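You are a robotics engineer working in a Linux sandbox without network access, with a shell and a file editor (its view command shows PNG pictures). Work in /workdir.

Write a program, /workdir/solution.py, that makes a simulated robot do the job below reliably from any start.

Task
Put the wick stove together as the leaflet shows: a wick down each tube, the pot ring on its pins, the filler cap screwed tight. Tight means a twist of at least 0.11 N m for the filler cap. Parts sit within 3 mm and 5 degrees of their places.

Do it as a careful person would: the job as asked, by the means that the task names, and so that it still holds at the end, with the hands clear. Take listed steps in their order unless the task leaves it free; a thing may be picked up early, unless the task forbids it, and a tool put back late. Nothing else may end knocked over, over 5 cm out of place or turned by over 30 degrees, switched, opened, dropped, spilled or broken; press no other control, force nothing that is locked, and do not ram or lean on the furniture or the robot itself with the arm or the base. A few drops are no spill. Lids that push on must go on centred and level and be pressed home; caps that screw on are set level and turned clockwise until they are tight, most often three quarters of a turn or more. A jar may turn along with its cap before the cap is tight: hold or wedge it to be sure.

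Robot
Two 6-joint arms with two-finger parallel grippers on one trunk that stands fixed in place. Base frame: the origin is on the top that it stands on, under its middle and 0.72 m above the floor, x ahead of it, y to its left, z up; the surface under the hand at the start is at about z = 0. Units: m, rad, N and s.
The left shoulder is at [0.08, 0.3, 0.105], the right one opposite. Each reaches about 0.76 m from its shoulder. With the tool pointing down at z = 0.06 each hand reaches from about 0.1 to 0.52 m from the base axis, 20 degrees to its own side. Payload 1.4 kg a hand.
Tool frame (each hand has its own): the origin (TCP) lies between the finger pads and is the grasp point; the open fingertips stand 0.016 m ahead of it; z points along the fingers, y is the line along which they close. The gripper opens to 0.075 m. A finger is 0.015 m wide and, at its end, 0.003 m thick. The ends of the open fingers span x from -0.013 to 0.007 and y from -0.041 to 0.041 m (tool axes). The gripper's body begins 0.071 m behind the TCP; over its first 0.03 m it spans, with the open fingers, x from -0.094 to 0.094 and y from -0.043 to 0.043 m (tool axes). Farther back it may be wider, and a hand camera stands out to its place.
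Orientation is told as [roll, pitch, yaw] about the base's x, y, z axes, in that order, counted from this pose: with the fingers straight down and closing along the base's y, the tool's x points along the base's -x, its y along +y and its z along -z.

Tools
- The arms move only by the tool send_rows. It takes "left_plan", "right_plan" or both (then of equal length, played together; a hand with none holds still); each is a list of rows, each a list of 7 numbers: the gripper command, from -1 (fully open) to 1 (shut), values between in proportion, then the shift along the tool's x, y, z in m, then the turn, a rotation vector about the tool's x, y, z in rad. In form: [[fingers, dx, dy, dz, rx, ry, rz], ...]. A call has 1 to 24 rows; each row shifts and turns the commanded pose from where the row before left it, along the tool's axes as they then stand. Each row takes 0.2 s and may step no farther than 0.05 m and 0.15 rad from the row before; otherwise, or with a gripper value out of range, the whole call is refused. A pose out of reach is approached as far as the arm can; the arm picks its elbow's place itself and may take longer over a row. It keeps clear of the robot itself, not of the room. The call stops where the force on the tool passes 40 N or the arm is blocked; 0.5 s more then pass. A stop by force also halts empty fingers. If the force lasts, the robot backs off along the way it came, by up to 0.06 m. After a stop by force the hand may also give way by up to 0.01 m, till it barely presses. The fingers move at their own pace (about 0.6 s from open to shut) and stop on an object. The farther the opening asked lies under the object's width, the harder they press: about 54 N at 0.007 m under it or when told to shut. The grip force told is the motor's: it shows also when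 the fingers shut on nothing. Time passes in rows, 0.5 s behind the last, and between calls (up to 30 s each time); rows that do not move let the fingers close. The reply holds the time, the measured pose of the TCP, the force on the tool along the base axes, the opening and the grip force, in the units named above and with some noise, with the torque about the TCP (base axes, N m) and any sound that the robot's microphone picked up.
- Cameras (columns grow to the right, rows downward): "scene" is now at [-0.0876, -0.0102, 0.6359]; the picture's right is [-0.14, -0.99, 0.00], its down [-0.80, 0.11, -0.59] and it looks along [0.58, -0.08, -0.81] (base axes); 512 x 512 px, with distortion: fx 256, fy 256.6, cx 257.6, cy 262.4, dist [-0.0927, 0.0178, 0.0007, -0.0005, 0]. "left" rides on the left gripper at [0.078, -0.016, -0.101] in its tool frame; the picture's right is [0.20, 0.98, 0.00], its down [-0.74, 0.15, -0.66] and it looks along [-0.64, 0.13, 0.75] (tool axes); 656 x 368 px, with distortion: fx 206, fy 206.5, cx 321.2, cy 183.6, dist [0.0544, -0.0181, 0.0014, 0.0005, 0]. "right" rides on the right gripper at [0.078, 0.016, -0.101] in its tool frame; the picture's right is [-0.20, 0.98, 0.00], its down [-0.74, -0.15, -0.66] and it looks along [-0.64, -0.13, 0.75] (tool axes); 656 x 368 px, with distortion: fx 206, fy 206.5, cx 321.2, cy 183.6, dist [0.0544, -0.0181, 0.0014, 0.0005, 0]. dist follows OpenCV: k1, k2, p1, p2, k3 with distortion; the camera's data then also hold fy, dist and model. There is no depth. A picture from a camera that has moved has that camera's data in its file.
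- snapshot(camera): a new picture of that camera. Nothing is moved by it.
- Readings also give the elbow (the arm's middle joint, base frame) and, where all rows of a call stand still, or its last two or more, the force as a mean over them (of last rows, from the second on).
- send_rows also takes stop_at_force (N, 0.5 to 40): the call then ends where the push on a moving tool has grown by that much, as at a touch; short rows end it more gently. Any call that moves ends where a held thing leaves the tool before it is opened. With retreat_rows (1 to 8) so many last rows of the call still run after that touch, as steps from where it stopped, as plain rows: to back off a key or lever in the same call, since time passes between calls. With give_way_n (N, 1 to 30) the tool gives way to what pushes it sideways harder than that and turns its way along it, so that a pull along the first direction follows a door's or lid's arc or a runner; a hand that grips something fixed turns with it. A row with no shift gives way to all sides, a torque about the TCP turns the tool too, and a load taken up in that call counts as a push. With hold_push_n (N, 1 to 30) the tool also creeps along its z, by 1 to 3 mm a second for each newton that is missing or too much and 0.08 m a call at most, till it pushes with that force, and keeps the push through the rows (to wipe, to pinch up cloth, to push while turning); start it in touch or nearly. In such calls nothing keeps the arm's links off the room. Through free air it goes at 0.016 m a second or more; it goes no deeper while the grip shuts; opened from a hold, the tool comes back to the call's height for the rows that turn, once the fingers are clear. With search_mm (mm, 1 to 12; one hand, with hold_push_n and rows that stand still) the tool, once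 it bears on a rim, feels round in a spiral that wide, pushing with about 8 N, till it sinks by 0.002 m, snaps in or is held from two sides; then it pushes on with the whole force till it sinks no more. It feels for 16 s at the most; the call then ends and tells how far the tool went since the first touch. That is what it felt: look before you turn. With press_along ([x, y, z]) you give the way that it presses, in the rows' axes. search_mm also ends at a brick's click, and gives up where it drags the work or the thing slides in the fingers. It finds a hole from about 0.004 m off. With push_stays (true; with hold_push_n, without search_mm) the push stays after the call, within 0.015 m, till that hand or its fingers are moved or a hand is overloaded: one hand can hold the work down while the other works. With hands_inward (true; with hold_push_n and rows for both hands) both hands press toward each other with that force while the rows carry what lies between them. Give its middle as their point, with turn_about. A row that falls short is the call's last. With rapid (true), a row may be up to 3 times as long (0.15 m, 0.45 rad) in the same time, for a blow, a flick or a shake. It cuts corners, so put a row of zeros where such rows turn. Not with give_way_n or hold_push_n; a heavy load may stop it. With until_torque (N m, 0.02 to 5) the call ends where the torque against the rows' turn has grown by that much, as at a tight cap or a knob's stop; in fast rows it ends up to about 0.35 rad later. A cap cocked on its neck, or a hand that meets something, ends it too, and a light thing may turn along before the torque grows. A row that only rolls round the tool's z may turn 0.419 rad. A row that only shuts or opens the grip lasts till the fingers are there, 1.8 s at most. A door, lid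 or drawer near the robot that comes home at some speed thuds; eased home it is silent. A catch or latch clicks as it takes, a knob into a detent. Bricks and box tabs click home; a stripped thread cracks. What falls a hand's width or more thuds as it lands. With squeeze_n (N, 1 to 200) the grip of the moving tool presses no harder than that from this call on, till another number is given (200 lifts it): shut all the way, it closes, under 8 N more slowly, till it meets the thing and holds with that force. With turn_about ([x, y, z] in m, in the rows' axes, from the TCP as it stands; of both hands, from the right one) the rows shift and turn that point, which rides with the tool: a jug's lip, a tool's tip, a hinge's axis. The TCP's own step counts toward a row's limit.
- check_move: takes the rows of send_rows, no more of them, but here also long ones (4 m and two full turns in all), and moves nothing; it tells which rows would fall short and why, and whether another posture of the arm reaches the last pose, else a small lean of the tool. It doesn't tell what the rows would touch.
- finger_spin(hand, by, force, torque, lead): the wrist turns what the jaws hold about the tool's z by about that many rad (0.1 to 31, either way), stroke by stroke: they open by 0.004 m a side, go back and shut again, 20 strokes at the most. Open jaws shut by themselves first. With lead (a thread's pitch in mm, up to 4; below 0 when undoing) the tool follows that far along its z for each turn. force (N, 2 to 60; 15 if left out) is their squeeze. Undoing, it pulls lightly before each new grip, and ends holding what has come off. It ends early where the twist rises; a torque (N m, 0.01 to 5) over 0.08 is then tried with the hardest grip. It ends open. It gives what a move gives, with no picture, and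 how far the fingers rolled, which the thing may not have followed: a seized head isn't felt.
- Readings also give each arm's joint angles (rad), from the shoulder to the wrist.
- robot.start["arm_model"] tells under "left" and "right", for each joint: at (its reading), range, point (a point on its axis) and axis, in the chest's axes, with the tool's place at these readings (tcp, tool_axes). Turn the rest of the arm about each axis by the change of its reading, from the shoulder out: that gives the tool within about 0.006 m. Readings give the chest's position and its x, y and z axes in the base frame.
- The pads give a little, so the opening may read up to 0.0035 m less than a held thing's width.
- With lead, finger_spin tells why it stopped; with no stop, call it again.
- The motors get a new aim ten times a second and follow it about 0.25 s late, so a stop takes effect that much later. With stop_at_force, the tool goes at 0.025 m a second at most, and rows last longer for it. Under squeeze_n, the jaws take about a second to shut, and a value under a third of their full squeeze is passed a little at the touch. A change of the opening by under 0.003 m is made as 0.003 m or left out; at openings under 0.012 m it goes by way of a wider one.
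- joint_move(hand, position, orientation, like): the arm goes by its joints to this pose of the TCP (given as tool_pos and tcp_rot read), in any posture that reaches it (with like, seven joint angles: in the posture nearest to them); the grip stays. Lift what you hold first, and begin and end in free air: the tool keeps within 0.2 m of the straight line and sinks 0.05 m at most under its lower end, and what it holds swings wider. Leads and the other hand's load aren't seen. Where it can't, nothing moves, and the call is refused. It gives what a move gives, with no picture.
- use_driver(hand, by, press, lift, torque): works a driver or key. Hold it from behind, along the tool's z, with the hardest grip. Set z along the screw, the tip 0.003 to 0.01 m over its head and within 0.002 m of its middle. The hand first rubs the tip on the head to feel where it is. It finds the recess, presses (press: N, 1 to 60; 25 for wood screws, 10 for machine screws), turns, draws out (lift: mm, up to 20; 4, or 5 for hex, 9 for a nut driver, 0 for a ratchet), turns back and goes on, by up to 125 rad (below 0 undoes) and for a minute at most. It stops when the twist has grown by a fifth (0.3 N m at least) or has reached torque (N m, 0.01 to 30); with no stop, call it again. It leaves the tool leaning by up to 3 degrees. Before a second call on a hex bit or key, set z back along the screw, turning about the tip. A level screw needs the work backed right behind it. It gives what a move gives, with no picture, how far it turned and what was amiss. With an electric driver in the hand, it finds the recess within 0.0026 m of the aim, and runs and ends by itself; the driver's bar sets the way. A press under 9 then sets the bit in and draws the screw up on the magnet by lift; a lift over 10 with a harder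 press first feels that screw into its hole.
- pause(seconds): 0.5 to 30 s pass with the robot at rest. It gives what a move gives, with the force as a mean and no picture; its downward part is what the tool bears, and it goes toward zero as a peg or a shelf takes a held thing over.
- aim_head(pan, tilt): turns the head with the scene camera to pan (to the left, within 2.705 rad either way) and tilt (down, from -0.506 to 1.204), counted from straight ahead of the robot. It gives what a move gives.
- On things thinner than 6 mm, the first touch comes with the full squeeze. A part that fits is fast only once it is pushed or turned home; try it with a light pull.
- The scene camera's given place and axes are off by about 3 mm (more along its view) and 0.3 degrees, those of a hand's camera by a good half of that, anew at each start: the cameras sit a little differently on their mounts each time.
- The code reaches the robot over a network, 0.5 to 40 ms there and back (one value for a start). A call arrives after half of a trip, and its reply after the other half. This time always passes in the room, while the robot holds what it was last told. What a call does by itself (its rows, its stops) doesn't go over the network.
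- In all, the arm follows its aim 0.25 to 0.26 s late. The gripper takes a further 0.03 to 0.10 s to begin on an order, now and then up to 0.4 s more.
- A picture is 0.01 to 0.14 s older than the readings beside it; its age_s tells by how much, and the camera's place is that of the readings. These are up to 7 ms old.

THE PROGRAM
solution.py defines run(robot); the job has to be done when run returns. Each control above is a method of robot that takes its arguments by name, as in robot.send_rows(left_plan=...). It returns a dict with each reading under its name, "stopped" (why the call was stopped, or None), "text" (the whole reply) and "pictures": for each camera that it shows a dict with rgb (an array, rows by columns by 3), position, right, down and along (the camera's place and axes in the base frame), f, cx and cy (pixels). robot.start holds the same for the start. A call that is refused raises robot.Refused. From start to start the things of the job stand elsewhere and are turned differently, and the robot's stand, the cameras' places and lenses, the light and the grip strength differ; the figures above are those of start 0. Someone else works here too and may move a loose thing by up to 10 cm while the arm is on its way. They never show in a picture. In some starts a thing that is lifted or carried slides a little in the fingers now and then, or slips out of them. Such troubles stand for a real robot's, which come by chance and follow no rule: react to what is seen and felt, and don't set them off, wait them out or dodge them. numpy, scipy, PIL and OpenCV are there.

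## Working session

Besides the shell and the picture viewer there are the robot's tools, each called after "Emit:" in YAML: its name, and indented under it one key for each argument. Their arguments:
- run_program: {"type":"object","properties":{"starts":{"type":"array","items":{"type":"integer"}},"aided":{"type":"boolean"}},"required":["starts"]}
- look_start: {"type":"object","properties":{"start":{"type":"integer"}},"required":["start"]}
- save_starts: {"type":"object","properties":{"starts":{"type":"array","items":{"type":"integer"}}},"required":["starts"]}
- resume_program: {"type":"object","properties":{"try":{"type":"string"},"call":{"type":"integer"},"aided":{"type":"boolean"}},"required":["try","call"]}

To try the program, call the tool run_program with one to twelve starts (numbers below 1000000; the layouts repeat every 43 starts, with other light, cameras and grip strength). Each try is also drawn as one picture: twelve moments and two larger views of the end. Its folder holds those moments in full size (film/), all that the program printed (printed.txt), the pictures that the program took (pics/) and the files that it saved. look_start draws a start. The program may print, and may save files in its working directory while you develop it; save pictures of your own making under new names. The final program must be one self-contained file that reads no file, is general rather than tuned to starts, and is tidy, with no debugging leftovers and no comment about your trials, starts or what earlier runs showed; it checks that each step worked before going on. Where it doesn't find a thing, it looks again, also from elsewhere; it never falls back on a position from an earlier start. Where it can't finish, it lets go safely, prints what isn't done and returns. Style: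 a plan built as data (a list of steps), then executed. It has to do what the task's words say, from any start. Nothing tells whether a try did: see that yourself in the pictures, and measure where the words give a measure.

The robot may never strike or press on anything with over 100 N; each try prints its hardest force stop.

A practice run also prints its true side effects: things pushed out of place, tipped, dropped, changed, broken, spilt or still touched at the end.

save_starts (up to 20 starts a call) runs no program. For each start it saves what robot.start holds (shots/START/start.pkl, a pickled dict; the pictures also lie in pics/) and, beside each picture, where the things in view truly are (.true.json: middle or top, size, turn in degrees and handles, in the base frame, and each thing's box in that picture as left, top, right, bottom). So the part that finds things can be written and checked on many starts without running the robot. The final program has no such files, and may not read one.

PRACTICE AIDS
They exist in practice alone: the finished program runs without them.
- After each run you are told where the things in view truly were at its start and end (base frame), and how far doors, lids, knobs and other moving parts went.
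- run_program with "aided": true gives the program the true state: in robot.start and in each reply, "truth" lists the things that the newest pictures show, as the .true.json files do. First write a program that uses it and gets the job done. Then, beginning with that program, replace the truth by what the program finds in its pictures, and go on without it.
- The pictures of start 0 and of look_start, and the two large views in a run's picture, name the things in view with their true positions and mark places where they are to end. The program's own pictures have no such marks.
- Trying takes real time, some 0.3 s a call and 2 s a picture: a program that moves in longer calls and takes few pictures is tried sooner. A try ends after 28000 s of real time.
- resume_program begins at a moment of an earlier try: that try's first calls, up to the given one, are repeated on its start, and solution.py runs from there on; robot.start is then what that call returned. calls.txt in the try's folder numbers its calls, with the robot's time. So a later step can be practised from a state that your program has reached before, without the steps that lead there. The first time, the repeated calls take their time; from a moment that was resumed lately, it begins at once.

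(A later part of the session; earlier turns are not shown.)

```bash
cd /workdir; cat src/d_arm.py src/e_vision.py src/f_belief.py
```

```text
# ======================================================================================
# The arms: kinematics and the room that they take up.
# ======================================================================================

SIDES = {"left": 1.0, "right": -1.0}
TOOL_DOWN = np.diag([-1.0, 1.0, -1.0])
JOINT_RANGE = np.array([[-2.583, 3.019], [-1.536, 2.059], [0.035, 3.054],
                        [-1.536, 1.536], [0.035, 3.107], [-2.059, 2.059]])
UPPER_ARM, FOREARM, WRIST_DROP = 0.264, np.array([0.245, 0.0, 0.06]), 0.074
TCP_FROM_WRIST = np.array([0.044, 0.0, 0.1663])
FULL_OPENING = 0.075


def arm_foot(side):
    return np.array([0.06, 0.3 * SIDES[side], 0.105])


def tool_axes(yaw, lean, roll=0.0):
    """Fingers leaning from straight down toward the heading yaw, rolled about their length."""
    return rot_z(yaw) @ rot_y(-lean) @ rot_z(roll) @ TOOL_DOWN


def links(side, joints):
    """The shoulder, elbow, forearm end and wrist, the six joints' axes, and the tool's pose."""
    sign = SIDES[side]
    plane = rot_z(-sign * joints[0])
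    shoulder = arm_foot(side) + 0.02 * plane[:, 0]
    elbow = shoulder + plane @ rot_y(joints[1]) @ (UPPER_ARM * UP)
    end = elbow + plane @ rot_y(joints[1] + joints[2] - np.pi / 2) @ FOREARM
    pitched = plane @ rot_y(joints[1] + joints[2] + joints[3] - np.pi)
    wrist = end - WRIST_DROP * pitched[:, 2]
    axes = pitched @ rot_x(sign * (joints[4] - np.pi / 2)) @ rot_z(sign * joints[5]) @ TOOL_DOWN
    joint_axes = np.array([-sign * UP, plane[:, 1], plane[:, 1], plane[:, 1],
                           sign * pitched[:, 0], -sign * axes[:, 2]])
    return np.array([shoulder, elbow, end, wrist]), joint_axes, pose_of(axes, wrist + axes @ TCP_FROM_WRIST)


def tool_at(side, joints):
    return links(side, joints)[2]


def joints_for(side, tool):
    """The joint angles that give a tool pose, or None where it is out of reach."""
    sign = SIDES[side]
    wrist = tool[:3, 3] - tool[:3, :3] @ TCP_FROM_WRIST - arm_foot(side)
    bearing = np.arctan2(wrist[1], wrist[0])
    rest = rot_z(-bearing) @ tool[:3, :3] @ TOOL_DOWN
    pitch = np.arctan2(rest[0, 2], rest[2, 2])
    out = np.hypot(wrist[0], wrist[1]) - 0.02 + WRIST_DROP * np.sin(pitch)
    up = wrist[2] + WRIST_DROP * np.cos(pitch)
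    span = np.hypot(out, up)
    cosine = (UPPER_ARM ** 2 + span ** 2 - FOREARM @ FOREARM) / (2 * UPPER_ARM * span)
    if abs(cosine) > 1:
        return None
    shoulder = np.arctan2(out, up) - np.arccos(cosine)
    rise = np.arctan2(up - UPPER_ARM * np.cos(shoulder), out - UPPER_ARM * np.sin(shoulder))
    elbow = np.arctan2(FOREARM[2], FOREARM[0]) - rise - shoulder + np.pi / 2
    return np.array([-sign * bearing, shoulder, elbow, pitch - shoulder - elbow + np.pi,
                     np.pi / 2 - sign * np.arcsin(np.clip(rest[1, 2], -1, 1)),
                     sign * np.arctan2(rest[1, 0], rest[1, 1])])


def joint_room(joints):
    """How far the nearest joint is from its end; below zero if it is past it."""
    return float(min((joints - JOINT_RANGE[:, 0]).min(), (JOINT_RANGE[:, 1] - joints).min()))


def finger_section(z):
    """A finger's span in the tool's x, and its thickness, at a place along the tool's z."""
    back = np.interp(z, [-0.07, -0.06, 0.012, 0.019], [-0.088, -0.07, -0.012, -0.005])
    front = np.interp(z, [-0.07, 0.012, 0.019], [0.009, 0.007, 0.004])
    return back, front, np.interp(z, [-0.052, -0.01, 0.019], [0.025, 0.007, 0.003])


def _finger_balls():
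    balls = []
    for z in (0.0165, 0.012, 0.006, 0.0, -0.007, -0.014, -0.022, -0.031, -0.042, -0.056):
        back, front, thick = finger_section(z)
        count = int(np.ceil((front - back - thick) / max(0.005, 0.7 * thick))) + 1
        balls += [(x, thick / 2, z, thick / 2) for x in np.linspace(back + thick / 2, front - thick / 2, count)]
    return np.array(balls)


def _palm_balls(side):
    balls = [(x, y, -0.08, 0.013) for x in np.linspace(-0.083, -0.003, 5) for y in (-0.032, -0.011, 0.011, 0.032)]
    balls += [(-0.044, 0, z, 0.035) for z in (-0.115, -0.14, -0.165, -0.19)]
    camera = np.array([0.086, -0.018 * SIDES[side], -0.11])
    balls += [(*(camera + share * (np.array([-0.012, 0, -0.125]) - camera)), 0.008) for share in (0.25, 0.4, 0.55, 0.7, 0.85)]
    return np.array(balls + [(*camera, 0.02)])


FINGER_CORNERS = np.array([(-0.0278, 0.0375, -0.012), (-0.0087, 0.0375, 0.0135), (-0.0023, 0.0375, 0.0165),
                           (0.0065, 0.0388, 0.0188), (0.0061, 0.0441, -0.008)])
OPEN_FINGERS = Outline([FINGER_CORNERS, FINGER_CORNERS * [1, -1, 1]])
FINGER_BALLS = _finger_balls()
PALM_BALLS = {side: _palm_balls(side) for side in SIDES}


def hand_balls(side, opening):
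    """Balls (x, y, z, radius) that fill the fingers and the gripper's body, in the tool frame."""
    finger = FINGER_BALLS + [0, opening / 2, 0, 0]
    return np.vstack([finger, finger * [1, -1, 1, 1], PALM_BALLS[side]])


def carry_balls(pose, balls):
    return np.c_[carry(pose, balls[:, :3]), balls[:, 3]]


def link_balls(side, joints):
    """Balls along the upper arm, and along the forearm and wrist."""
    (shoulder, elbow, end, wrist), joint_axes, _ = links(side, joints)
    share = np.linspace(0, 1, 7)[:, None]
    upper = np.c_[shoulder + share * (elbow - shoulder), [0.05, 0.04, 0.036, 0.036, 0.038, 0.045, 0.052]]
    knee = elbow + 0.06 * unit(np.cross(end - elbow, joint_axes[1]))
    fore = np.c_[knee + share * (end - knee), [0.05, 0.04, 0.034, 0.032, 0.032, 0.036, 0.042]]
    return upper, np.vstack([fore, np.r_[wrist + 0.055 * SIDES[side] * joint_axes[4], 0.038]])
# ======================================================================================
# Vision: laying a shape's edges onto those in a picture.
# ======================================================================================

Trace = namedtuple("Trace", "pixels normals looks weights slopes")
Match = namedtuple("Match", "pose pull firmness score extent evidence")
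CHANCE_SCORE, EDGE_NOISE = 0.3, 1.0


def likeness(rgb):
    """One value for each look. Their differences don't depend on the light's strength or colour."""
    r, g, b = np.moveaxis(np.log(np.maximum(rgb, 0) + 8), -1, 0)
    grey, light = -2 * np.abs(r - b), (r + g + b) / 3
    return np.stack([-np.maximum(np.maximum(r, g), b), (g + b) / 2 - r, r - g, g - b, -b, b,
                     grey, r + g - b, grey - light, light, light], -1)


class Picture:
    def __init__(self, shot):
        axes = Rotation.from_matrix(np.c_[shot["right"], shot["down"], shot["along"]]).as_matrix()
        self.told = pose_of(axes, shot["position"])
        self.rgb = cv2.GaussianBlur(np.asarray(shot["rgb"], np.float32), (0, 0), 0.6)
        self.focal, self.centre = np.array([shot["f"], shot["fy"]]), np.array([shot["cx"], shot["cy"]]) - 0.5
        self.bend = shot["dist"]
        self.level, self.maps = np.median(likeness(self.rgb[::4, ::4])[..., CORD]), {}

    def pixels(self, camera, points):
        """Where points show; NaN for those that lie outside the picture."""
        seen = carry(inverse(camera), points)
        x, y = np.moveaxis(seen[..., :2] / np.maximum(seen[..., 2:], 1e-6), -1, 0)
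        k1, k2, p1, p2, _ = self.bend
        r2 = x * x + y * y
        scale = 1 + k1 * r2 + k2 * r2 * r2
        pixels = self.centre + self.focal * np.stack([x * scale + 2 * p1 * x * y + p2 * (r2 + 2 * x * x),
                                                      y * scale + 2 * p2 * x * y + p1 * (r2 + 2 * y * y)], -1)
        inside = (r2 < 3.6) & (pixels > 3).all(axis=-1) & (pixels < np.array(self.rgb.shape[1::-1]) - 4).all(axis=-1)
        return np.where(inside[..., None], pixels, np.nan)

    def trace(self, camera, shape, pose, hides=None):
        """A shape's visible edges, and how their pixels move with a small step of its pose."""
        points, along, outward, looks = shape.edges(carry(inverse(pose), camera[:3, 3]))
        points = carry(pose, points)
        around = self.pixels(camera, points[:, None] + 1e-4 * np.eye(4, 3, -1))
        seen = ~np.isnan(around).any(axis=(1, 2))
        if hides:
            seen[seen] = ~hides(points[seen])
        points, looks, pixels = points[seen], looks[seen], around[seen, 0]
        slopes = (around[seen, 1:] - around[seen, :1]).transpose(0, 2, 1) / 1e-4
        along, outward = (np.einsum("nij,nj->ni", slopes @ pose[:3, :3], vectors[seen]) for vectors in (along, outward))
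        normals = unit(along[:, ::-1] * [1, -1])
        normals *= np.where((normals * outward).sum(axis=1) < 0, -1, 1)[:, None]
        slopes = np.concatenate([slopes, np.cross((points - pose[:3, 3])[:, None], slopes)], axis=2)
        return Trace(pixels, normals, looks, np.minimum(np.linalg.norm(along, axis=1) / 3, 1), slopes)

    def agreement(self, trace, moves, blur):
        """For each set of moves of a trace's pixels, how much edge of the right look lies under it."""
        if blur not in self.maps:
            self.maps[blur] = likeness(cv2.GaussianBlur(self.rgb, (0, 0), 0.6 * blur)).astype(np.float16)
        height, width = self.rgb.shape[:2]
        sides = []
        for side in (-blur, blur):
            spots = (trace.pixels + side * trace.normals + 0.5 + moves).astype(np.int32)
            sides.append(self.maps[blur][spots[..., 1].clip(0, height - 1), spots[..., 0].clip(0, width - 1), trace.looks])
        contrasts = np.subtract(*sides, dtype=np.float32)
        return np.tanh(np.where(trace.looks >= ANY, np.abs(contrasts), contrasts) / 0.4) @ trace.weights

    def edges_across(self, trace, reach):
        """How far out along each normal the picture's edges lie, and how well they have the look."""
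        steps = np.arange(-reach - 2.5, reach + 2.6, 0.5)
        profile = 0
        for aside in (-1, 0, 1):
            line = trace.pixels + aside * trace.normals[:, ::-1] * [1, -1]
            spots = (line[:, None] + steps[:, None] * trace.normals[:, None]).astype(np.float32)
            profile = profile + cv2.remap(self.rgb, spots, None, cv2.INTER_CUBIC, borderMode=cv2.BORDER_REPLICATE) / 3
        rise = np.linalg.norm(profile[:, 5:-3] - profile[:, 3:-5], axis=-1)
        before, here, after = rise[:, :-2], rise[:, 1:-1], rise[:, 2:]
        offsets = steps[5:-5] + np.clip(0.25 * (before - after) / np.minimum(before - 2 * here + after, -1e-6), -1, 1)
        values = likeness(profile)
        contrasts = values[:, 2:-8] - values[:, 8:-2]
        contrasts[..., ANY] = np.abs(contrasts[..., [DARK, PALE, ANY]]).max(axis=-1)
        contrasts[..., CORD] = contrasts[..., ANY] * np.interp(values[:, 2:-8, CORD] - self.level, [-0.9, -0.5], [0, 1])
        contrasts[..., STEEL] = np.maximum(contrasts[..., ANY], contrasts[..., GREY])
        clear = np.maximum(contrasts[np.arange(len(profile)), :, trace.looks] - 0.03, 0)
        return offsets, ((here >= before) & (here > after)) * np.tanh(clear / 0.2) * np.tanh(here / 5)


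def thinned(trace, count):
    keep = np.unique(np.linspace(0, len(trace.looks) - 1, count).astype(int))
    trace = Trace(*(column[keep] for column in trace))
    return trace._replace(weights=trace.weights / trace.weights.sum())


def likely_steps(picture, trace, spread):
    """The few steps, within a spread, after which the edges lie best; found by a narrowing random search."""
    values, vectors = np.linalg.eigh(spread)
    root = vectors * np.sqrt(np.maximum(values, 0))
    trace = thinned(trace, 90)
    slopes = (trace.slopes @ root).astype(np.float32)
    sway = np.sqrt((slopes ** 2).sum(axis=1).mean(axis=0))
    if length(sway) < 1.5:
        return [np.zeros(6)]
    tries = RANDOM.normal(size=(int(np.clip(250 * length(sway), 600, 4000)), 6))
    for blur, keep in ((4, 80), (2.5, 40), (1.5, 20), (1.5, 20)):
        moves = (tries.astype(np.float32) @ slopes.reshape(-1, 6).T).reshape(len(tries), -1, 2)
        best = tries[np.argsort(0.004 * (tries ** 2).sum(axis=1) - picture.agreement(trace, moves, blur))[:keep]]
        tries = np.r_[best, np.repeat(best, 16, axis=0)
                      + RANDOM.normal(size=(16 * keep, 6)) * np.minimum(0.5 * blur / (sway + 1e-9), 0.5)]
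    picked = [best[0]]
    for step in best:
        if len(picked) < 3 and all(length((step - other) * sway) > 3 for other in picked):
            picked.append(step)
    return [root @ step for step in picked]


def polish(picture, trace_at, pose, spread, step):
    """Draws the edges onto the picture's from a first step on, held by the spread about the pose."""
    for width in (3.0, 2.0, 1.4, 1.0, 0.9, 0.8):
        trace = trace_at(nudged(pose, step))
        if trace.weights.sum() < 3:
            return None
        offsets, strengths = picture.edges_across(trace, np.ceil(2 * width))
        strengths = strengths * np.exp(-0.5 * (offsets / width) ** 2)
        offsets = offsets[np.arange(len(offsets)), strengths.argmax(axis=1)]
        weights = strengths.max(axis=1) * trace.weights
        slopes = np.einsum("ni,nij->nj", trace.normals, trace.slopes)
        firmness = (slopes.T * weights) @ slopes / EDGE_NOISE ** 2
        pull = np.linalg.solve(np.eye(6) + firmness @ spread, (slopes.T * weights) @ offsets / EDGE_NOISE ** 2 + firmness @ step)
        step = spread @ pull
    extent = trace.weights.sum()
    return Match(nudged(pose, step), pull, firmness, weights.sum() / extent, extent,
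                 weights.sum() - CHANCE_SCORE * extent - 0.25 * pull @ step)


def fit(picture, camera, shape, pose, spread, hides):
    """The best match of a shape that is expected at a pose, with that covariance; None if out of sight."""
    def trace_at(where):
        return picture.trace(camera, shape, where, hides)

    trace = trace_at(pose)
    if trace.weights.sum() < 3:
        return None
    matches = [polish(picture, trace_at, pose, spread, step) for step in likely_steps(picture, trace, spread)]
    return max(filter(None, matches), default=None, key=lambda match: match.evidence)
# ======================================================================================
# Belief. The arms and cameras aren't quite where they are read, so one Kalman filter
# learns their errors together with the poses of the things.
# ======================================================================================


def doubt(shift, turn, lift=None, spin=None):
    """Standard deviations of a pose: mm sideways, degrees of tilt, mm upward, degrees about z."""
    return np.r_[1e-3 * np.array([shift, shift, shift if lift is None else lift]),
                 DEG * np.array([turn, turn, turn if spin is None else spin])]


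SIGHTING_NOISE = np.diag(doubt(0.25, 0.18) ** 2)


class Belief:
    def __init__(self):
        self.spread = np.zeros((0, 0))
        self.members = []

    def enrol(self, member, doubts):
        self.members.append(member)
        self.spread = block_diag(self.spread, np.diag(doubts ** 2))
        return slice(len(self.spread) - len(doubts), len(self.spread))

    def loosen(self, slot, leeway, keep=1.0):
        self.spread[slot] *= np.reshape(keep, (-1, 1))
        self.spread[:, slot] *= keep
        self.spread[slot, slot] += leeway @ leeway.T

    def spread_of(self, slopes):
        return slopes @ self.spread @ slopes.T + SIGHTING_NOISE

    def learn(self, slopes, match):
        gain = self.spread @ slopes.T
        change = gain @ match.pull
        self.spread -= gain @ np.linalg.solve(np.eye(6) + match.firmness @ self.spread_of(slopes), match.firmness) @ gain.T
        self.spread = (self.spread + self.spread.T) / 2
        for member in self.members:
            member.correct(change[member.slot])

    def insist(self, slopes, step, doubts):
        """Learns that what the slopes tell of is off by a step, give or take the doubts."""
        firmness = np.diag(doubts ** -2)
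        pull = np.linalg.solve(np.eye(6) + firmness @ self.spread_of(slopes), firmness @ step)
        self.learn(slopes, Match(None, pull, firmness, 1, 0, 0))


class Body:
    """Something with an uncertain pose that rides on a parent, or on the robot's base."""

    def __init__(self, belief, parent, pose, doubts):
        self.belief, self.parent, self.pose = belief, parent, pose
        self.slot = belief.enrol(self, doubts)

    def parent_frame(self):
        return self.parent.frame() if self.parent else np.eye(4)

    def frame(self):
        return self.parent_frame() @ self.pose

    def sway(self, at):
        """How each error in the belief moves the body, as a step about a point."""
        slopes = self.parent.sway(at) if self.parent else np.zeros((6, len(self.belief.spread)))
        axes = self.parent_frame()[:3, :3]
        slopes[:, self.slot] += lever(at - self.frame()[:3, 3]) @ block_diag(axes, axes)
        return slopes

    def correct(self, step):
        self.pose = nudged(self.pose, step)

    def leeway(self, doubts):
        return np.diag(doubts)

    def loosen(self, doubts):
        self.belief.loosen(self.slot, self.leeway(doubts))

    def put(self, parent, frame, doubts):
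        """Forgets what was known, and takes the body to be at a frame."""
        self.parent = parent
        self.pose = inverse(self.parent_frame()) @ frame
        self.belief.loosen(self.slot, self.leeway(doubts), keep=0.0)

    def ride(self, parent):
        """Changes the parent and keeps what is known."""
        frame = self.frame()
        slopes = self.sway(frame[:3, 3]) - parent.sway(frame[:3, 3])
        self.parent, self.pose = parent, inverse(parent.frame()) @ frame
        back = parent.frame()[:3, :3].T
        change = np.eye(len(self.belief.spread))
        change[self.slot] = block_diag(back, back) @ slopes
        self.belief.spread = change @ self.belief.spread @ change.T


class Thing(Body):
    def __init__(self, belief, name, shape, kind=None):
        super().__init__(belief, None, np.eye(4), doubt(0, 0))
        self.name, self.shape, self.kind, self.known = name, shape, kind, False

    def held(self):
        return isinstance(self.parent, Arm)

    def leeway(self, doubts):
        """The steps that it may have made. It turns about its middle, or about where it is pinched."""
        pivot = self.parent.hold.grip.ahead * UP if self.held() else carry(self.pose, self.shape.middle)
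        return lever(self.pose[:3, 3] - pivot) * doubts

    def middle(self):
        return carry(self.frame(), self.shape.middle)

    def hull(self):
        return carry(self.frame(), self.shape.hull)
```

```bash
cd /workdir; cat src/g_hand.py src/h_bench.py src/i_planning.py
```

```text
# ======================================================================================
# Driving an arm. Poses and joints here are the true ones, as far as the belief knows them.
# ======================================================================================

FOOT_DOUBT = doubt(12, 0.6, 6, 0.3)
OFFSET_DOUBT = np.array([1.0, 0.6, 0.6, 3.0, 3.0, 3.5]) * DEG
PLAY_DOUBT = np.array([0.12, 0.08, 0.1, 0.2, 0.2, 0.2]) * DEG
ROW_SHIFT, ROW_TURN, ROWS_A_CALL = 0.035, 0.12, 24


class Setback(Exception):
    """Something didn't go as meant; the step looks again and tries anew."""


def eased(count):
    """Shares of a way for its rows, so that it begins and ends slowly."""
    ramp = np.minimum(np.minimum(np.arange(count + 2), np.arange(count + 2)[::-1]) * 0.4 + 0.3, 1)
    return np.cumsum(ramp) / ramp.sum()


class Arm:
    def __init__(self, robot, belief, side):
        self.robot, self.belief, self.side = robot, belief, side
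        self.errors = np.zeros(18)
        self.slot = belief.enrol(self, np.r_[FOOT_DOUBT, OFFSET_DOUBT, PLAY_DOUBT])
        self.read(robot.start)
        self.aim, self.fingers = self.told, -1.0
        self.partner = self.load = self.hold = None
        self.camera = Body(belief, self, inverse(self.told) @ Picture(robot.start["pictures"][side]).told, doubt(2, 0.25))

    def read(self, reply):
        axes = Rotation.from_euler("xyz", reply[f"{self.side}_tcp_rot"]).as_matrix() @ TOOL_DOWN
        self.told = pose_of(axes, reply[f"{self.side}_tool_pos"])
        self.motors = np.delete(reply[f"{self.side}_joint angles"], 2)
        self.opening = reply[f"{self.side}_gripper_width"]
        self.twist = reply[f"{self.side}_wrist_torque"][2]
        self.correct(0.0)

    def correct(self, change):
        self.errors = self.errors + change
        self.foot = nudged(np.eye(4), self.errors[:6], arm_foot(self.side))
        self.offsets = self.errors[6:12] + self.errors[12:]
        self.joints = self.motors + self.offsets
        self.tool = self.tool_at(self.joints) @ inverse(tool_at(self.side, self.motors)) @ self.told

    def frame(self):
        return self.tool

    def sway(self, at):
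        (shoulder, elbow, end, wrist), axes, _ = links(self.side, self.joints)
        pivots = carry(self.foot, [arm_foot(self.side), shoulder, elbow, end, wrist, wrist])
        by_joints = np.c_[np.cross(axes, at - pivots), axes].T
        slopes = np.zeros((6, len(self.belief.spread)))
        slopes[:, self.slot] = np.c_[lever(at - pivots[0]), by_joints, by_joints]
        return slopes

    def pinch(self):
        return carry(self.tool, self.hold.grip.ahead * UP)

    def tool_at(self, joints):
        return self.foot @ tool_at(self.side, joints)

    def joints_for(self, tool, room=0.02):
        """The joints for a tool pose, or None unless they all keep that much room."""
        joints = joints_for(self.side, inverse(self.foot) @ tool)
        return joints if joints is not None and self.room(joints) > room else None

    def room(self, joints):
        return joint_room(joints - self.offsets)

    def limb_balls(self, joints):
        return [carry_balls(self.foot, balls) for balls in link_balls(self.side, joints)]

    def balls(self, joints=None, opening=None):
        joints, tool = (self.joints, self.tool) if joints is None else (joints, self.tool_at(joints))
        return np.vstack([carry_balls(tool, hand_balls(self.side, opening or self.opening)), *self.limb_balls(joints)])

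    def send(self, aims, **options):
        """Leads the commanded pose through the aims, a row for each."""
        for first in range(0, len(aims), ROWS_A_CALL):
            rows, begin, before = [], self.aim, self.motors
            for aim in aims[first:first + ROWS_A_CALL]:
                step = inverse(self.aim) @ aim
                rows.append([float(value) for value in (self.fingers, *step[:3, 3], *rot_vector(step[:3, :3]))])
                self.aim = aim
            try:
                reply = self.robot.send_rows(**{f"{self.side}_plan": rows}, **options)
            except self.robot.Refused as refusal:
                self.aim = begin
                raise Setback(f"the {self.side} arm refused: {refusal}")
            self.read(reply)
            self.partner.read(reply)
            self.moved(np.abs(self.motors - before).max())
            if reply["stopped"] or length(gap(self.aim, self.told)[:3]) > 0.03:
                self.aim = self.told
                return reply["stopped"] or "fell behind"
        return None

    def moved(self, travel):
        keep = 0.92 * np.exp(-travel / 0.4)
        doubts = np.r_[min(travel, 1) * 0.02 * np.r_[FOOT_DOUBT, OFFSET_DOUBT], np.sqrt(1 - keep ** 2) * PLAY_DOUBT]
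        self.belief.loosen(self.slot, np.diag(doubts), np.r_[np.ones(12), np.full(6, keep)])
        self.correct(np.r_[np.zeros(12), (keep - 1) * self.errors[12:]])

    def must(self, stopped):
        if stopped:
            raise Setback(f"the {self.side} arm stopped: {stopped}")

    def follow(self, path):
        """Goes along straight lines in joint space."""
        aims, start = [], joints_for(self.side, self.aim)
        for end in np.array(path) - self.offsets:
            poses = [tool_at(self.side, joints) for joints in np.linspace(start, end, 9)]
            steps = np.array([gap(*pair) for pair in zip(poses, poses[1:])])
            count = 8 * max(np.linalg.norm(steps[:, :3], axis=1).max() / ROW_SHIFT,
                            np.linalg.norm(steps[:, 3:], axis=1).max() / ROW_TURN)
            aims += [tool_at(self.side, start + share * (end - start)) for share in eased(int(np.ceil(count)))]
            start = end
        self.must(self.send(aims + aims[-1:]))

    def aim_for(self, tool):
        """The command for a tool pose nearby, allowing for how the arm now trails its command."""
        joints = self.joints_for(tool, room=0.0)
        if joints is None:
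            raise Setback(f"a pose is out of the {self.side} arm's reach")
        return nudged(self.aim, gap(self.told, tool_at(self.side, joints - self.offsets)))

    def glide(self, tool, pace=0.012):
        step = gap(self.aim, self.aim_for(tool))
        aims = [nudged(self.aim, share * step) for share in eased(int(max(length(step[:3]) / pace, length(step[3:]) / (5 * pace))))]
        self.must(self.send(aims + aims[-1:]))

    def settle(self, tool, within, point=(0, 0, 0)):
        """Takes up what the soft joints leave, till a point of the tool is that near its place."""
        for _ in range(4):
            miss = carry(tool, point) - carry(self.tool, point)
            if length(gap(self.tool, tool)[3:]) > 1.2 * DEG:
                self.glide(tool)
            elif length(miss * [1, 1, 0.5]) > within:
                self.glide(shifted(self.tool, 0.8 * miss))

    def orbit(self, centre, angle, row, **options):
        """Turns the hand about the upright line through a point, by about so much in each row."""
        angles = np.linspace(0, angle, 2 + int(abs(angle) / row))[1:]
        aims = [self.aim_for(turned(self.tool, share * UP, centre)) for share in angles]
        return self.send(aims + aims[-1:], **options)

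    def grips(self):
        """Whether the shut fingers stand as far apart as what they are to hold."""
        return max(0.0005, self.hold.grip.width - 0.0045) < self.opening < self.hold.grip.width + 0.003

    def open(self, opening):
        self.fingers = 1 - 2 * min(opening / FULL_OPENING, 1)
        self.send([self.aim] * 2)

    def shut(self, squeeze):
        self.fingers = 1.0
        self.send([self.aim] * 4, squeeze_n=squeeze)
# ======================================================================================
# The bench: all that is known of the scene, and the looks that keep it up to date.
# ======================================================================================

GOOD_SCORE, SHADE_OF_FINGERS = 0.38, 0.012
SHIFTED, PUSHED = doubt(10, 6, 4), doubt(8, 0, 0, 5)
SLID_IN_HAND = np.array([0.003, 0.0003, 0.004, 1.5 * DEG, 8 * DEG, 1.5 * DEG])


class Bench:
    def __init__(self, robot):
        self.robot, self.belief = robot, Belief()
        self.arms = [Arm(robot, self.belief, side) for side in SIDES]
        self.arms[0].partner, self.arms[1].partner = self.arms[::-1]
        self.head = Body(self.belief, None, Picture(robot.start["pictures"]["scene"]).told, doubt(3.5, 0.35))
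        self.board, self.stove = Thing(self.belief, "board", BOARD), Thing(self.belief, "stove", STOVE)
        self.parts = [Thing(self.belief, name, kind.shape, kind)
                      for name, kind in KINDS.items() for _ in range(len(TUBE_PLACES) if name == "wick" else 1)]
        self.searching = True

    def things(self, but=()):
        return [thing for thing in (self.stove, self.board, *self.parts) if thing.known and thing not in but]

    def solids(self, but=(), extra=()):
        return Solids([(thing.frame(), thing.shape.solids) for thing in self.things(but)]
                      + [(np.eye(4), ROBOT_STAND[1:]), *extra])

    def screen(self, camera, things):
        """A test for the points of some things that the arms or other things hide from a camera."""
        eye, solids = camera.frame()[:3, 3], self.solids(things)
        balls = np.vstack([arm.balls() for arm in self.arms])
        balls = balls[np.linalg.norm(balls[:, :3] - eye, axis=1) > balls[:, 3] + 0.015] + [0, 0, 0, 0.0015]
        pinches = [thing.parent.pinch() for thing in things if thing.held()]

        def hides(points):
            shaded = [np.linalg.norm(points - pinch, axis=1) < SHADE_OF_FINGERS for pinch in pinches]
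            return np.any([solids.entry(eye, points) < 1, balls_hide(balls, eye, points), *shaded], axis=0)
        return hides

    def shoot(self, camera):
        name = "scene" if camera is self.head else camera.parent.side
        return Picture(self.robot.snapshot(camera=name)["pictures"][name])

    def sight_fingers(self, picture, arm):
        """Learns from the open fingers how the hand's camera sits on its mount."""
        slopes = arm.sway(arm.tool[:3, 3]) - arm.camera.sway(arm.tool[:3, 3])
        match = fit(picture, arm.camera.frame(), OPEN_FINGERS, arm.tool, self.belief.spread_of(slopes), None)
        if match and match.score > 0.55:
            self.belief.learn(slopes, match)

    def sight(self, picture, camera, thing, slack=None):
        """Matches a thing and learns from it: True if it is there, False if not, None if it is out of sight.

        With a slack, the thing may have moved by about that much since it was last seen."""
        view, frame, hides = camera.frame(), thing.frame(), self.screen(camera, [thing])
        slopes = thing.sway(frame[:3, 3]) - camera.sway(frame[:3, 3])
        match = fit(picture, view, thing.shape, frame, self.belief.spread_of(slopes), hides)
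        if match is None:
            return None
        if slack is not None:
            own = slopes[:, thing.slot] @ thing.leeway(slack)
            moved = fit(picture, view, thing.shape, frame, self.belief.spread_of(slopes) + own @ own.T, hides)
            if moved and moved.score > max(GOOD_SCORE, match.score + 0.08) and moved.evidence > match.evidence + 2:
                thing.loosen(slack)
                match = moved
        if match.score < GOOD_SCORE:
            return False
        self.belief.learn(slopes, match)
        return True

    def look(self, camera):
        """Takes a picture and learns from the fingers, the stove and the board in it."""
        picture = self.shoot(camera)
        if camera is not self.head and camera.parent.opening > FULL_OPENING - 0.0004:
            self.sight_fingers(picture, camera.parent)
        self.stove.loosen(doubt(0.1, 0, 0, 0.05))
        self.sight(picture, camera, self.stove, PUSHED)
        self.sight(picture, camera, self.board)
        return picture

    def sees(self, camera, part):
        slack = SHIFTED if not part.held() else SLID_IN_HAND if part.parent is camera.parent else None
        return self.sight(self.look(camera), camera, part, slack)


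class Look:
    """A picture that is kept for a search, with its camera's pose as seen from the board."""

    def __init__(self, bench, camera, picture, sought):
        self.picture, self.board, self.close = picture, bench.board, camera is not bench.head
        self.from_board = inverse(bench.board.frame()) @ camera.frame()
        slopes = bench.board.sway(np.zeros(3)) - camera.sway(np.zeros(3))
        self.spread = slopes @ bench.belief.spread @ slopes.T
        self.hides = bench.screen(camera, sought)
        self.leads = {}

    @property
    def view(self):
        return self.board.frame() @ self.from_board

    def shows(self, points):
        near = np.linalg.norm(points - self.view[:3, 3], axis=1) < (0.43 if self.close else np.inf)
        return near & ~np.isnan(self.picture.pixels(self.view, points)[:, 0]) & ~self.hides(points)
# ======================================================================================
# Planning: free ways for the arms, places to look from, and holds on the parts.
# ======================================================================================

TRAVEL_MARGIN, LIMB_MARGIN, TALLEST_LOOSE_PART = 0.014, 0.008, 0.1


def ball_clearance(balls, others):
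    squares = (balls[:, :3] ** 2).sum(axis=1)[:, None] + (others[:, :3] ** 2).sum(axis=1) - 2 * balls[:, :3] @ others[:, :3].T
    return (np.sqrt(np.maximum(squares, 0)) - balls[:, 3:] - others[:, 3]).min()


class Room:
    """What one arm has to keep clear of. Unless told otherwise, that includes the other arm as it stands."""

    def __init__(self, bench, arm, but=(), balls=None):
        fixed = [(bench.board.frame(), SURROUNDINGS), (np.eye(4), ROBOT_STAND[:1])]
        if bench.searching:
            fixed.append((bench.board.frame(), [box((-0.27, 0.37), (-0.5, 0.46), (0, TALLEST_LOOSE_PART))]))
        self.arm, self.solids = arm, bench.solids([arm.load, *but], fixed)
        self.balls = (arm.partner.balls() if balls is None else balls) + [0, 0, 0, LIMB_MARGIN]

    def clearance(self, joints, opening=None, load=None):
        arm, tool = self.arm, self.arm.tool_at(joints)
        hand = carry_balls(tool, hand_balls(arm.side, opening or arm.opening))
        if load:
            hand = np.r_[hand, np.insert(carry(tool @ load.pose, load.shape.hull), 3, 0.001, axis=1)]
        upper, fore = arm.limb_balls(joints)
        balls = np.r_[hand, np.r_[upper[3:], fore] + [0, 0, 0, LIMB_MARGIN]]
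        least = min((self.solids.distance(balls[:, :3]) - balls[:, 3]).min(), ball_clearance(hand, upper))
        return min(least, ball_clearance(balls, self.balls)) if len(self.balls) else least

    def is_free(self, start, end, margin):
        speed = np.abs(end - start) @ [0.55, 0.55, 0.5, 0.3, 0.25, 0.2] + 1e-9
        share = 0.0
        while True:
            spare = self.clearance(start + min(share, 1) * (end - start), load=self.arm.load) - margin
            if spare < 0 or share >= 1:
                return spare >= 0
            share += (spare + margin / 2 + 0.004) / speed

    def way_to(self, goal):
        """Corners of a free way in joint space: two random trees grow till they meet, then it is cut short."""
        start = self.arm.joints
        ends = min(self.clearance(joints, load=self.arm.load) for joints in (start, goal))
        margin = min(TRAVEL_MARGIN, ends - 0.002)
        if margin < -0.008:
            raise Setback(f"the {self.arm.side} arm has no room")
        if self.is_free(start, goal, margin):
            return [goal]
        trees = [[[start]], [[goal]]]
        for turn in range(1200):
            grown, met = trees[turn % 2], trees[1 - turn % 2]
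            aim = start + RANDOM.random() * (goal - start) + RANDOM.normal(size=6) * RANDOM.uniform(0.1, 0.7)
            branch = min(grown, key=lambda way: length(way[-1] - aim))
            tip = branch[-1] + (aim - branch[-1]) * min(1, RANDOM.uniform(0.15, 0.8) / length(aim - branch[-1]))
            if self.arm.room(tip) < 0.03 or not self.is_free(tip, branch[-1], margin):
                continue
            grown.append(branch + [tip])
            other = min(met, key=lambda way: length(way[-1] - tip))
            if self.is_free(tip, other[-1], margin):
                way = grown[-1] + other[::-1]
                return self.cut_short(way[::-1] if turn % 2 else way, margin)
        raise Setback(f"the {self.arm.side} arm has no free way")

    def cut_short(self, way, margin):
        for _ in range(2):
            way = [joints for pair in zip(way, way[1:]) for joints in np.linspace(*pair, 3, endpoint=False)] + way[-1:]
            short, at = way[:1], 0
            while at < len(way) - 1:
                at = next((to for to in range(len(way) - 1, at + 1, -1) if self.is_free(way[at], way[to], margin)), at + 1)
                short.append(way[at])
            way = short[::-1]
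        return way[1:]


def travel(bench, arm, joints):
    """Takes an arm to a posture; first straight up, if it is in a tight place."""
    if joints is None:
        raise Setback(f"the {arm.side} arm has no place to go to")
    room = Room(bench, arm)
    if room.clearance(arm.joints, load=arm.load) < 0.002:
        for tool in (shifted(arm.tool, height * UP) for height in np.arange(0.02, 0.15, 0.02)):
            higher = arm.joints_for(tool)
            if higher is not None and room.clearance(higher, load=arm.load) > 0.004:
                arm.glide(tool, 0.02)
                break
    if length(joints - arm.joints) > 0.005:
        arm.follow(room.way_to(joints))


def park(bench, arm):
    travel(bench, arm, arm.joints_for(pose_of(tool_axes(0, 0.45), arm_foot(arm.side) + [0.29, 0, 0.115])))


def bearing_from(arm, point):
    dx, dy, _ = point - arm_foot(arm.side)
    return np.arctan2(dy, dx)


def in_view(camera, points):
    """Which points lie well within a hand camera's picture."""
    x, y, z = carry(inverse(camera), points).T
    return (np.abs(x) < 1.25 * z) & (np.abs(y) < 0.8 * z)


def viewpoint(bench, arm, points, near, balls=None, unlike=(), but=(), stay=False):
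    """A cost, and joints from which the arm's camera sees the points, not along the directions in unlike.

    The balls stand for the other arm, wherever it is going to be."""
    room, solids, centre = Room(bench, arm, balls=balls), bench.solids(but), points.mean(axis=0)
    posts = Solids([(bench.stove.frame(), [tube(0, 0.014, 0.05, 0.195, at=place) for place in POST_PLACES])])
    points = points[:: max(1, len(points) // 24)]

    def cost_of(joints):
        if joints is None or room.clearance(joints) < 0.025:
            return np.inf
        tool = arm.tool_at(joints)
        camera = tool @ arm.camera.pose
        eye, ray = camera[:3, 3], unit(centre - camera[:3, 3])
        screens = np.r_[carry_balls(tool, hand_balls(arm.side, arm.opening)[:-6]), room.balls]
        seen = in_view(camera, points) & ~balls_hide(screens, eye, points) & (solids.entry(eye, points) > 1)
        behind = eye + 2.5 * (points - eye)
        busy = balls_hide(room.balls, eye, behind) | (posts.entry(eye, behind) < 1)
        alike = max([0.3] + [unit(ray * [1, 1, 0]) @ unit(other * [1, 1, 0]) for other in unlike])
        return (4 * (1 - seen.mean()) + busy.mean() + max(length(centre - eye) / near, 1) + 2 * alike + abs(ray[2] + 0.65)
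                + 0.15 * length(joints - arm.joints))

    choices = [(cost_of(arm.joints) - 0.4, arm.joints)] if stay else []
    for _ in range(4000):
        axes = tool_axes(bearing_from(arm, centre) + RANDOM.uniform(-1.4, 1.4), RANDOM.uniform(-0.2, 1.3), RANDOM.uniform(-1.9, 1.9))
        ray = axes @ arm.camera.pose[:3, :3] @ unit([RANDOM.uniform(-0.8, 0.8), RANDOM.uniform(-0.55, -0.1), 1])
        eye = centre - near * RANDOM.uniform(1, 1.9) * ray
        joints = arm.joints_for(pose_of(axes, eye - axes @ arm.camera.pose[:3, 3]), 0.06)
        cost = cost_of(joints)
        if cost < np.inf:
            choices.append((cost, joints))
        if len(choices) == 80:
            break
    return min(choices, key=lambda choice: choice[0], default=(np.inf, None))


Hold = namedtuple("Hold", "pose grip cost")
Stance = namedtuple("Stance", "cost tool")
NO_STANCE = Stance(np.inf, None)
NATURAL_LEAN = 22 * DEG
NO_BALLS = np.zeros((0, 4))


def holds_on(arm, part):
    """The tool poses, in the part's frame, at which the open hand can take it."""
    for grip in part.kind.grips:
        balls = hand_balls(arm.side, grip.opening)
        for lean in grip.leans:
            axes = tool_axes(0, lean)
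            pose = pose_of(rot_z(grip.spin)) @ pose_of(axes, grip.point - grip.ahead * axes[:, 2])
            if (part.shape.body.distance(carry(pose, balls[:, :3])) - balls[:, 3]).min() > 0.002:
                yield Hold(pose, grip, grip.cost + 0.5 * abs(wrapped(lean - NATURAL_LEAN)))


def way_out(tool):
    """Upward, as nearly as the flats of the fingers allow."""
    return unit(UP - tool[:3, 1] * tool[2, 1])


def above(tool, height):
    return shifted(tool, height * way_out(tool))


def best_stance(room, frame, shape, hold, rise):
    """The best tool pose for a hold on a part at a frame, among those that the part's symmetry allows."""
    best, arm = NO_STANCE, room.arm
    heights = np.linspace(0, rise, 2 + int(rise / 0.035))
    for spin in np.linspace(0, 2 * np.pi, shape.folds or 30, endpoint=False):
        tool = frame @ pose_of(rot_z(spin)) @ hold.pose
        if abs(tool[2, 1]) > 0.75:
            continue
        ways = [arm.joints_for(above(tool, height), 0.05) for height in (0, rise)]
        if any(joints is None for joints in ways):
            continue
        cost = (0.06 / min(min(map(arm.room, ways)), 0.35) + 0.1 * abs(ways[0][5]) + 0.3 * abs(ways[0][4] - np.pi / 2)
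                + 3 * max(length((tool[:3, 3] - arm_foot(arm.side))[:2]) - 0.42, 0))
        for height in heights:
            joints = arm.joints_for(above(tool, height)) if cost < best.cost else None
            clearance = -1 if joints is None else room.clearance(joints, hold.grip.opening)
            cost += 0.012 / len(heights) / min(clearance, 0.025) if clearance > 0.0005 else np.inf
        if cost < best.cost:
            best = Stance(cost, tool)
    return best
```

```bash
cd /workdir; cat src/j_finding.py src/l_plan.py src/m_run.py
```

```text
# ======================================================================================
# Finding things: a shape is tried all over a picture, and its best places in other pictures.
# ======================================================================================

Candidate = namedtuple("Candidate", "evidence witnesses pose")
CELL, CLEAR_SCORE, MOST_LOOKS = 0.06, 0.47, 22
STOVE_AREA, AREA_ROUND_BOARD = ((0.15, 0.57), (-0.3, 0.3)), ((-0.3, 0.36), (-0.5, 0.46))


def grid(xs, ys, step):
    """Points at z = 0, about a step apart, that fill a rectangle."""
    xs, ys = (low + spaced(high - low, step)[0] for low, high in (xs, ys))
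    return np.array([(x, y, 0.0) for x in xs for y in ys])


def surface(bench, places):
    """The tops of the table, the board and the stove at places in the board's frame."""
    places, sky = carry(bench.board.frame(), places) - UP, bench.board.middle() + 100 * UP
    shares = bench.solids(bench.parts).entry(sky, places)
    return sky + shares[shares < 1, None] * (places[shares < 1] - sky)


def resting(shape, axes, place):
    """The pose in which a shape has its middle over a place and its lowest point on it."""
    return pose_of(axes, place - axes @ shape.middle * [1, 1, 0] - (shape.hull @ axes[2]).min() * UP)


def guesses(look, shape, rests, cells):
    """Poses, best first, in which a shape resting on one of the cells would have the picture's edges."""
    found, view = [], look.view
    shifts = grid((-CELL / 2, CELL / 2), (-CELL / 2, CELL / 2), 0.004)
    for cell in cells[look.shows(cells + 0.025 * UP)]:
        for axes in rests:
            pose = resting(shape, axes, cell)
            trace = look.picture.trace(view, shape, pose)
            if trace.weights.sum() > 5:
                few = thinned(trace, 60)
                moves = (shifts @ few.slopes[..., :3].reshape(-1, 3).T).reshape(len(shifts), -1, 2)
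                scores = look.picture.agreement(few, moves, 2.5) * np.sqrt(trace.weights.sum())
                found.append((scores.max(), shifted(pose, shifts[scores.argmax()])))
    return [pose for _, pose in sorted(found, key=lambda guess: -guess[0])[:8]]


def matches_near(look, shape, poses, doubts):
    """The good fits of a shape that begin at the poses, best first."""
    matches = []
    for pose in poses:
        for share in (1, 0.4):
            leeway = lever(-pose[:3, :3] @ shape.middle) * doubts * share
            match = fit(look.picture, look.view, shape, pose, leeway @ leeway.T, look.hides)
            pose = match.pose if match else pose
        if match and match.score > GOOD_SCORE:
            matches.append(match)
    return sorted(matches, key=lambda match: -match.evidence)


def cross_check(looks, shape, pose, doubts):
    """Refines a pose in one look after another, and sums up how well they bear it out."""
    leeway = lever(-pose[:3, :3] @ shape.middle) * doubts
    spread, evidence, witnesses = leeway @ leeway.T, 0.0, 0
    for look in looks:
        noise = lever(pose[:3, 3]) @ look.spread @ lever(pose[:3, 3]).T + 4 * SIGHTING_NOISE
        match = fit(look.picture, look.view, shape, pose, spread + noise, look.hides)
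        if match is None:
            continue
        evidence += match.evidence
        if match.score > GOOD_SCORE:
            pose = nudged(pose, spread @ match.pull)
            spread = spread - spread @ np.linalg.solve(np.eye(6) + match.firmness @ (spread + noise), match.firmness) @ spread
            witnesses += look.close and match.score > CLEAR_SCORE and match.extent > 8
    return Candidate(evidence, witnesses, pose)


def best_candidate(bench, part, looks, cells, expected):
    """Where the looks best show a part: at one of the expected poses, or resting on something."""
    shape, solids, leads = part.shape, bench.solids([part]), []
    for look in looks:
        if part not in look.leads:
            look.leads[part] = matches_near(look, shape, guesses(look, shape, part.kind.rests, cells), doubt(5, 8, 6))[:3]
        leads += [(match, look) for match in look.leads[part]]
    found = [cross_check(looks[::-1], shape, pose, doubt(2, 3)) for pose in expected]
    for match, first in sorted(leads, key=lambda lead: -lead[0].evidence)[:9]:
        others = sorted(looks, key=lambda look: (look is not first, length(look.view[:3, 3] - match.pose[:3, 3])))
        candidate = cross_check(others, shape, match.pose, doubt(6, 7))
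        if abs(solids.distance(carry(candidate.pose, shape.hull)).min()) < 0.006:
            found.append(candidate._replace(evidence=0.9 * candidate.evidence))
    return max(found, key=lambda candidate: candidate.evidence, default=Candidate(0, 0, None))


def right_way_round(bench, part, pose):
    """A plain tube looks alike from both ends. Lying, its foot is taken to point back to where it stood."""
    if len(part.shape.solids) > 1:
        return pose
    middle = carry(pose, part.shape.middle)
    last = part.frame()[:3, 2] if part.known else (middle - bench.board.middle()) / BOARD_HALF[[0, 1, 0]] ** 2
    return pose if pose[:3, 2] @ (UP + 0.5 * unit(last)) > 0 else turned(pose, np.pi * pose[:3, 0], middle)


def look_at(bench, points, sought, unlike=(), arms=None, near=0.2):
    """Has the hand that can do it best look at the points. Gives the look and its direction."""
    arm, (_, joints) = min(((arm, viewpoint(bench, arm, points, near, unlike=unlike, but=sought)) for arm in arms or bench.arms),
                           key=lambda choice: choice[1][0])
    travel(bench, arm, joints)
    look = Look(bench, arm.camera, bench.look(arm.camera), sought)
    return look, unit(points.mean(axis=0) - look.view[:3, 3])


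def least_seen(cells, looks, aims, places):
    """The cells round the one that most needs a look, the more so near the places; None if none does."""
    need = 0.3 ** sum(look.shows(cells + 0.02 * UP) for look in looks if look.close) * np.ones(len(cells))
    for place, _ in aims:
        need *= np.where(np.linalg.norm(cells - place, axis=1) < 0.11, 0.3, 1)
    need *= (need > 0.1) * (0.2 + sum(np.exp(-np.linalg.norm(cells - place, axis=1) / 0.1) for place in places))
    together = np.linalg.norm(cells[:, None] - cells, axis=2) < 0.11
    chosen = together[(together @ need).argmax()] & (need > 0)
    return cells[chosen] + 0.02 * UP if chosen.any() else None


def search(bench, parts, looks, seats):
    cells, aims = surface(bench, grid(*AREA_ROUND_BOARD, CELL)), []
    for _ in range(MOST_LOOKS):
        points = None
        for part in list(parts):
            best = best_candidate(bench, part, looks, cells, [part.frame()] * part.known + seats)
            hull = None if best.pose is None else carry(best.pose, part.shape.hull)
            if best.witnesses >= 2 and best.evidence > 8:
                part.put(bench.board, right_way_round(bench, part, best.pose), doubt(1.5, 2))
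                part.known = True
                parts.remove(part)
            elif points is None and (best.evidence > 4 or (part.known and not looks)):
                points = hull if sum(length(place - hull.mean(axis=0)) < 0.04 for place, _ in aims) < 3 else None
        if not parts:
            return
        if points is None and all(look.close for look in looks):
            looks.append(Look(bench, bench.head, bench.look(bench.head), parts))
            continue
        if points is None:
            points = least_seen(cells, looks, aims, [part.middle() for part in parts if part.known])
        if points is None:
            return
        centre = points.mean(axis=0)
        look, ray = look_at(bench, points, parts, [ray for place, ray in aims if length(place - centre) < 0.06])
        looks.append(look)
        aims.append((centre, ray))


def find(bench, parts, looks=(), seats=()):
    """Looks about, with the hands kept high, till each part has shown clearly in two of their pictures."""
    missing, bench.searching = list(parts), True
    try:
        search(bench, missing, list(looks), list(seats))
    finally:
        bench.searching = False
    for part in missing:
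        part.known = False


def find_stove(bench):
    """Finds the stove in a picture of the scene, and at first also the board that it stands on."""
    stove, board = bench.stove, bench.board
    look = Look(bench, bench.head, bench.shoot(bench.head), [stove, *bench.parts])
    poses = guesses(look, STOVE, tipped(0, 18), grid(*STOVE_AREA, CELL) + BOARD_TOP * UP)
    matches = matches_near(look, STOVE, poses, doubt(5, 0, 1, 8))
    if not matches or matches[0].score < CLEAR_SCORE:
        raise Setback("the stove isn't to be seen")
    pose = pose_of(rot_z(yaw_of(matches[0].pose)), [*matches[0].pose[:2, 3], BOARD_TOP])
    stove.put(None, pose, doubt(8, 0.02, 0.3, 3))
    if not board.known:
        board.put(None, pose @ pose_of(None, -STOVE_ON_BOARD), doubt(10, 0.02, 0.3, 3))
    stove.known = board.known = True
    for thing in (stove, board):
        bench.sight(look.picture, bench.head, thing)


def survey(bench):
    """Finds everything. On the way each hand sees the stove from several sides, which shows how its readings are off."""
    if not bench.stove.known:
        for arm in bench.arms:
            arm.glide(turned(shifted(arm.tool, 0.06 * UP), [0, -0.25, 0]), pace=0.025)
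        find_stove(bench)
    points = carry(bench.stove.frame(), np.r_[TUBE_PLACES + 1.02 * PLATE_TOP * UP, 0.9 * POST_PLACES + PIN_SHOULDER * UP])
    looks = []
    for arm in bench.arms:
        rays = []
        for near in (0.3, 0.26, 0.23, 0.21):
            look, ray = look_at(bench, points, [], rays, [arm], near)
            looks.append(look)
            rays.append(ray)
        park(bench, arm)
    for wick, hole in zip(bench.parts, WICK_HOLES):
        wick.put(bench.board, bench.board.frame() @ pose_of(None, hole), doubt(0.6, 1, 0.3, 0))
        wick.known = True
    looks = looks[2:4] + looks[6:] + [Look(bench, bench.head, bench.look(bench.head), [])]
    find(bench, [part for part in bench.parts if not part.known], looks)
# ======================================================================================
# The plan, in the leaflet's order.
# ======================================================================================

# The seat is where the part's origin belongs in the stove's frame. Then come three heights over it:
# where the way straight down begins, where the part meets the stove, and where it is let go or,
# if it takes a twist (N m), where its thread begins.
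Step = namedtuple("Step", "name seat rise entry release twist", defaults=(0.0, 0.0))
PLAN = [Step("wick", place + 0.05 * UP, 0.068, 0.041, 0.008) for place in TUBE_PLACES] + [
    Step("inner sleeve", PLATE_TOP * UP, 0.032, 0.0075),
    Step("flame spreader", (PLATE_TOP + 0.0695) * UP, 0.03, 0.0055),
    Step("wind shield", PLATE_TOP * UP, 0.115, 0.006),
    Step("outer sleeve", PLATE_TOP * UP, 0.11, 0.006),
    Step("pot ring", PIN_SHOULDER * UP, 0.04, 0.0125),
    Step("filler cap", NECK_PLACE + 0.058 * UP, 0.036, 0.0095, 0.006, twist=0.11),
]
# ======================================================================================
# Carrying out the plan.
# ======================================================================================

ATTEMPTS, PLACE_TOLERANCE, TILT_TOLERANCE = 7, 0.003, 5 * DEG


def is_seated(bench, part, step, leeway=0.0):
    side, up, tilt = off_seat(bench, part, step)
    return side < PLACE_TOLERANCE and -PLACE_TOLERANCE < up < PLACE_TOLERANCE + leeway and tilt < TILT_TOLERANCE


def locate(bench, part, step):
    find(bench, [part], seats=[seat_of(bench, step)])
    if not part.known:
        raise Setback(f"the {part.name} isn't to be found")


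def fetch(bench, part, step):
    """Takes a part in a hold that suits its seat; if there is none, it is first laid down another way."""
    moves = seatings(bench, part, step)
    for _ in range(3):
        move = best_move(bench, part, part.frame(), moves)
        if move.cost < 8:
            break
        detour = best_detour(bench, part, takings_of(bench, part), moves)
        if detour.cost >= move.cost:
            break
        park(bench, detour.arm.partner)
        take(bench, part, detour)
        lay_down(bench, detour.arm, detour.setting)
        locate(bench, part, step)
    else:
        move = best_move(bench, part, part.frame(), moves)
    if move.arm is None:
        raise Setback(f"no hand can take the {part.name}")
    post_watch(bench, part, step, move)
    take(bench, part, move)
    return move


def go_on_holding(bench, part, step):
    """The move for a part that is still in the hand after a setback; if its hold no longer suits, it is put down."""
    arm = part.parent
    part.loosen(2 * SLID_IN_HAND)
    bench.sees(arm.camera, part)
    arm.hold = hold_now(arm)
    setting = setting_stance(Room(bench, arm, [part], NO_BALLS), bench, part, step, arm.hold)
    if setting.tool is None:
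        put_aside(bench, arm, seatings(bench, part, step))
        raise Setback(f"the {part.name} has slid in the fingers")
    move = Move(setting.cost, arm, arm.hold, None, setting.tool)
    post_watch(bench, part, step, move)
    return move


def confirm(bench, part, step):
    """Looks whether a part that was let go sits in its place, and if in doubt looks from elsewhere."""
    bench.stove.loosen(doubt(0.7, 0, 0, 0.4))
    part.put(bench.stove, seat_of(bench, step), doubt(1, 1.5, 2, 0.5))
    if not (any([bench.sees(arm.camera, part) for arm in bench.arms]) and is_seated(bench, part, step)):
        locate(bench, part, step)
        if not is_seated(bench, part, step):
            raise Setback(f"the {part.name} doesn't sit in its place")


def fit_part(bench, part, step, at_once):
    """One attempt at a step, from whatever state the part is in."""
    if not part.held() and not at_once:
        locate(bench, part, step)
    if part.held() or not is_seated(bench, part, step, step.release * bool(step.twist)):
        move = go_on_holding(bench, part, step) if part.held() else fetch(bench, part, step)
        set_down(bench, move.arm, part, step, move.setting)
    elif step.twist:
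        move = min(seatings(bench, part, step), key=lambda move: move.cost, default=NO_MOVE)
        if move.arm is None:
            raise Setback(f"no hand can turn the {part.name}")
        post_watch(bench, part, step, move)
        tool = shifted(move.setting, (off_seat(bench, part, step)[1] - step.release) * UP)
        grip(bench, move.arm, part, move.hold, reach_for(bench, move.arm, part, move.hold, tool), HARDEST_GRIP)
    else:
        return
    if step.twist:
        screw_on(bench, move.arm, part, step, move.setting)
    else:
        let_go(bench, move.arm)
    confirm(bench, part, step)


def recover(bench):
    """Opens a hand that holds nothing, and finds the stove again if it has been moved."""
    for arm in bench.arms:
        if arm.fingers > 0 and not (arm.load and arm.grips()):
            release(bench, arm)
    if bench.stove.known and bench.sight(bench.shoot(bench.head), bench.head, bench.stove, PUSHED) is False:
        find_stove(bench)


def persist(bench, attempt):
    """Makes attempts, told whether they are the first, till one succeeds."""
    for count in range(ATTEMPTS):
        try:
            if count:
                recover(bench)
            attempt(count == 0)
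            return True
        except Setback as setback:
            print(f"setback: {setback}")
    return False


def carry_out(bench, step, loose):
    part = next(part for part in loose if part.name == step.name)
    loose.remove(part)
    if not persist(bench, lambda first: fit_part(bench, part, step, at_once=first and step.name == "wick")):
        return False
    part.ride(bench.stove)
    return True


def clear_hands(bench):
    for arm in sorted(bench.arms, key=lambda arm: not arm.load):
        if arm.load:
            put_aside(bench, arm)
    for arm in sorted(bench.arms, key=lambda arm: -arm.tool[2, 3]):
        park(bench, arm)


def run(robot):
    bench = Bench(robot)
    to_do, loose = list(PLAN), list(bench.parts)
    if persist(bench, lambda _: survey(bench)):
        while to_do and carry_out(bench, to_do[0], loose):
            to_do.pop(0)
    if bench.stove.known:
        persist(bench, lambda _: clear_hands(bench))
    print("not done: " + ", ".join(step.name for step in to_do) if to_do else "the stove is put together")
```

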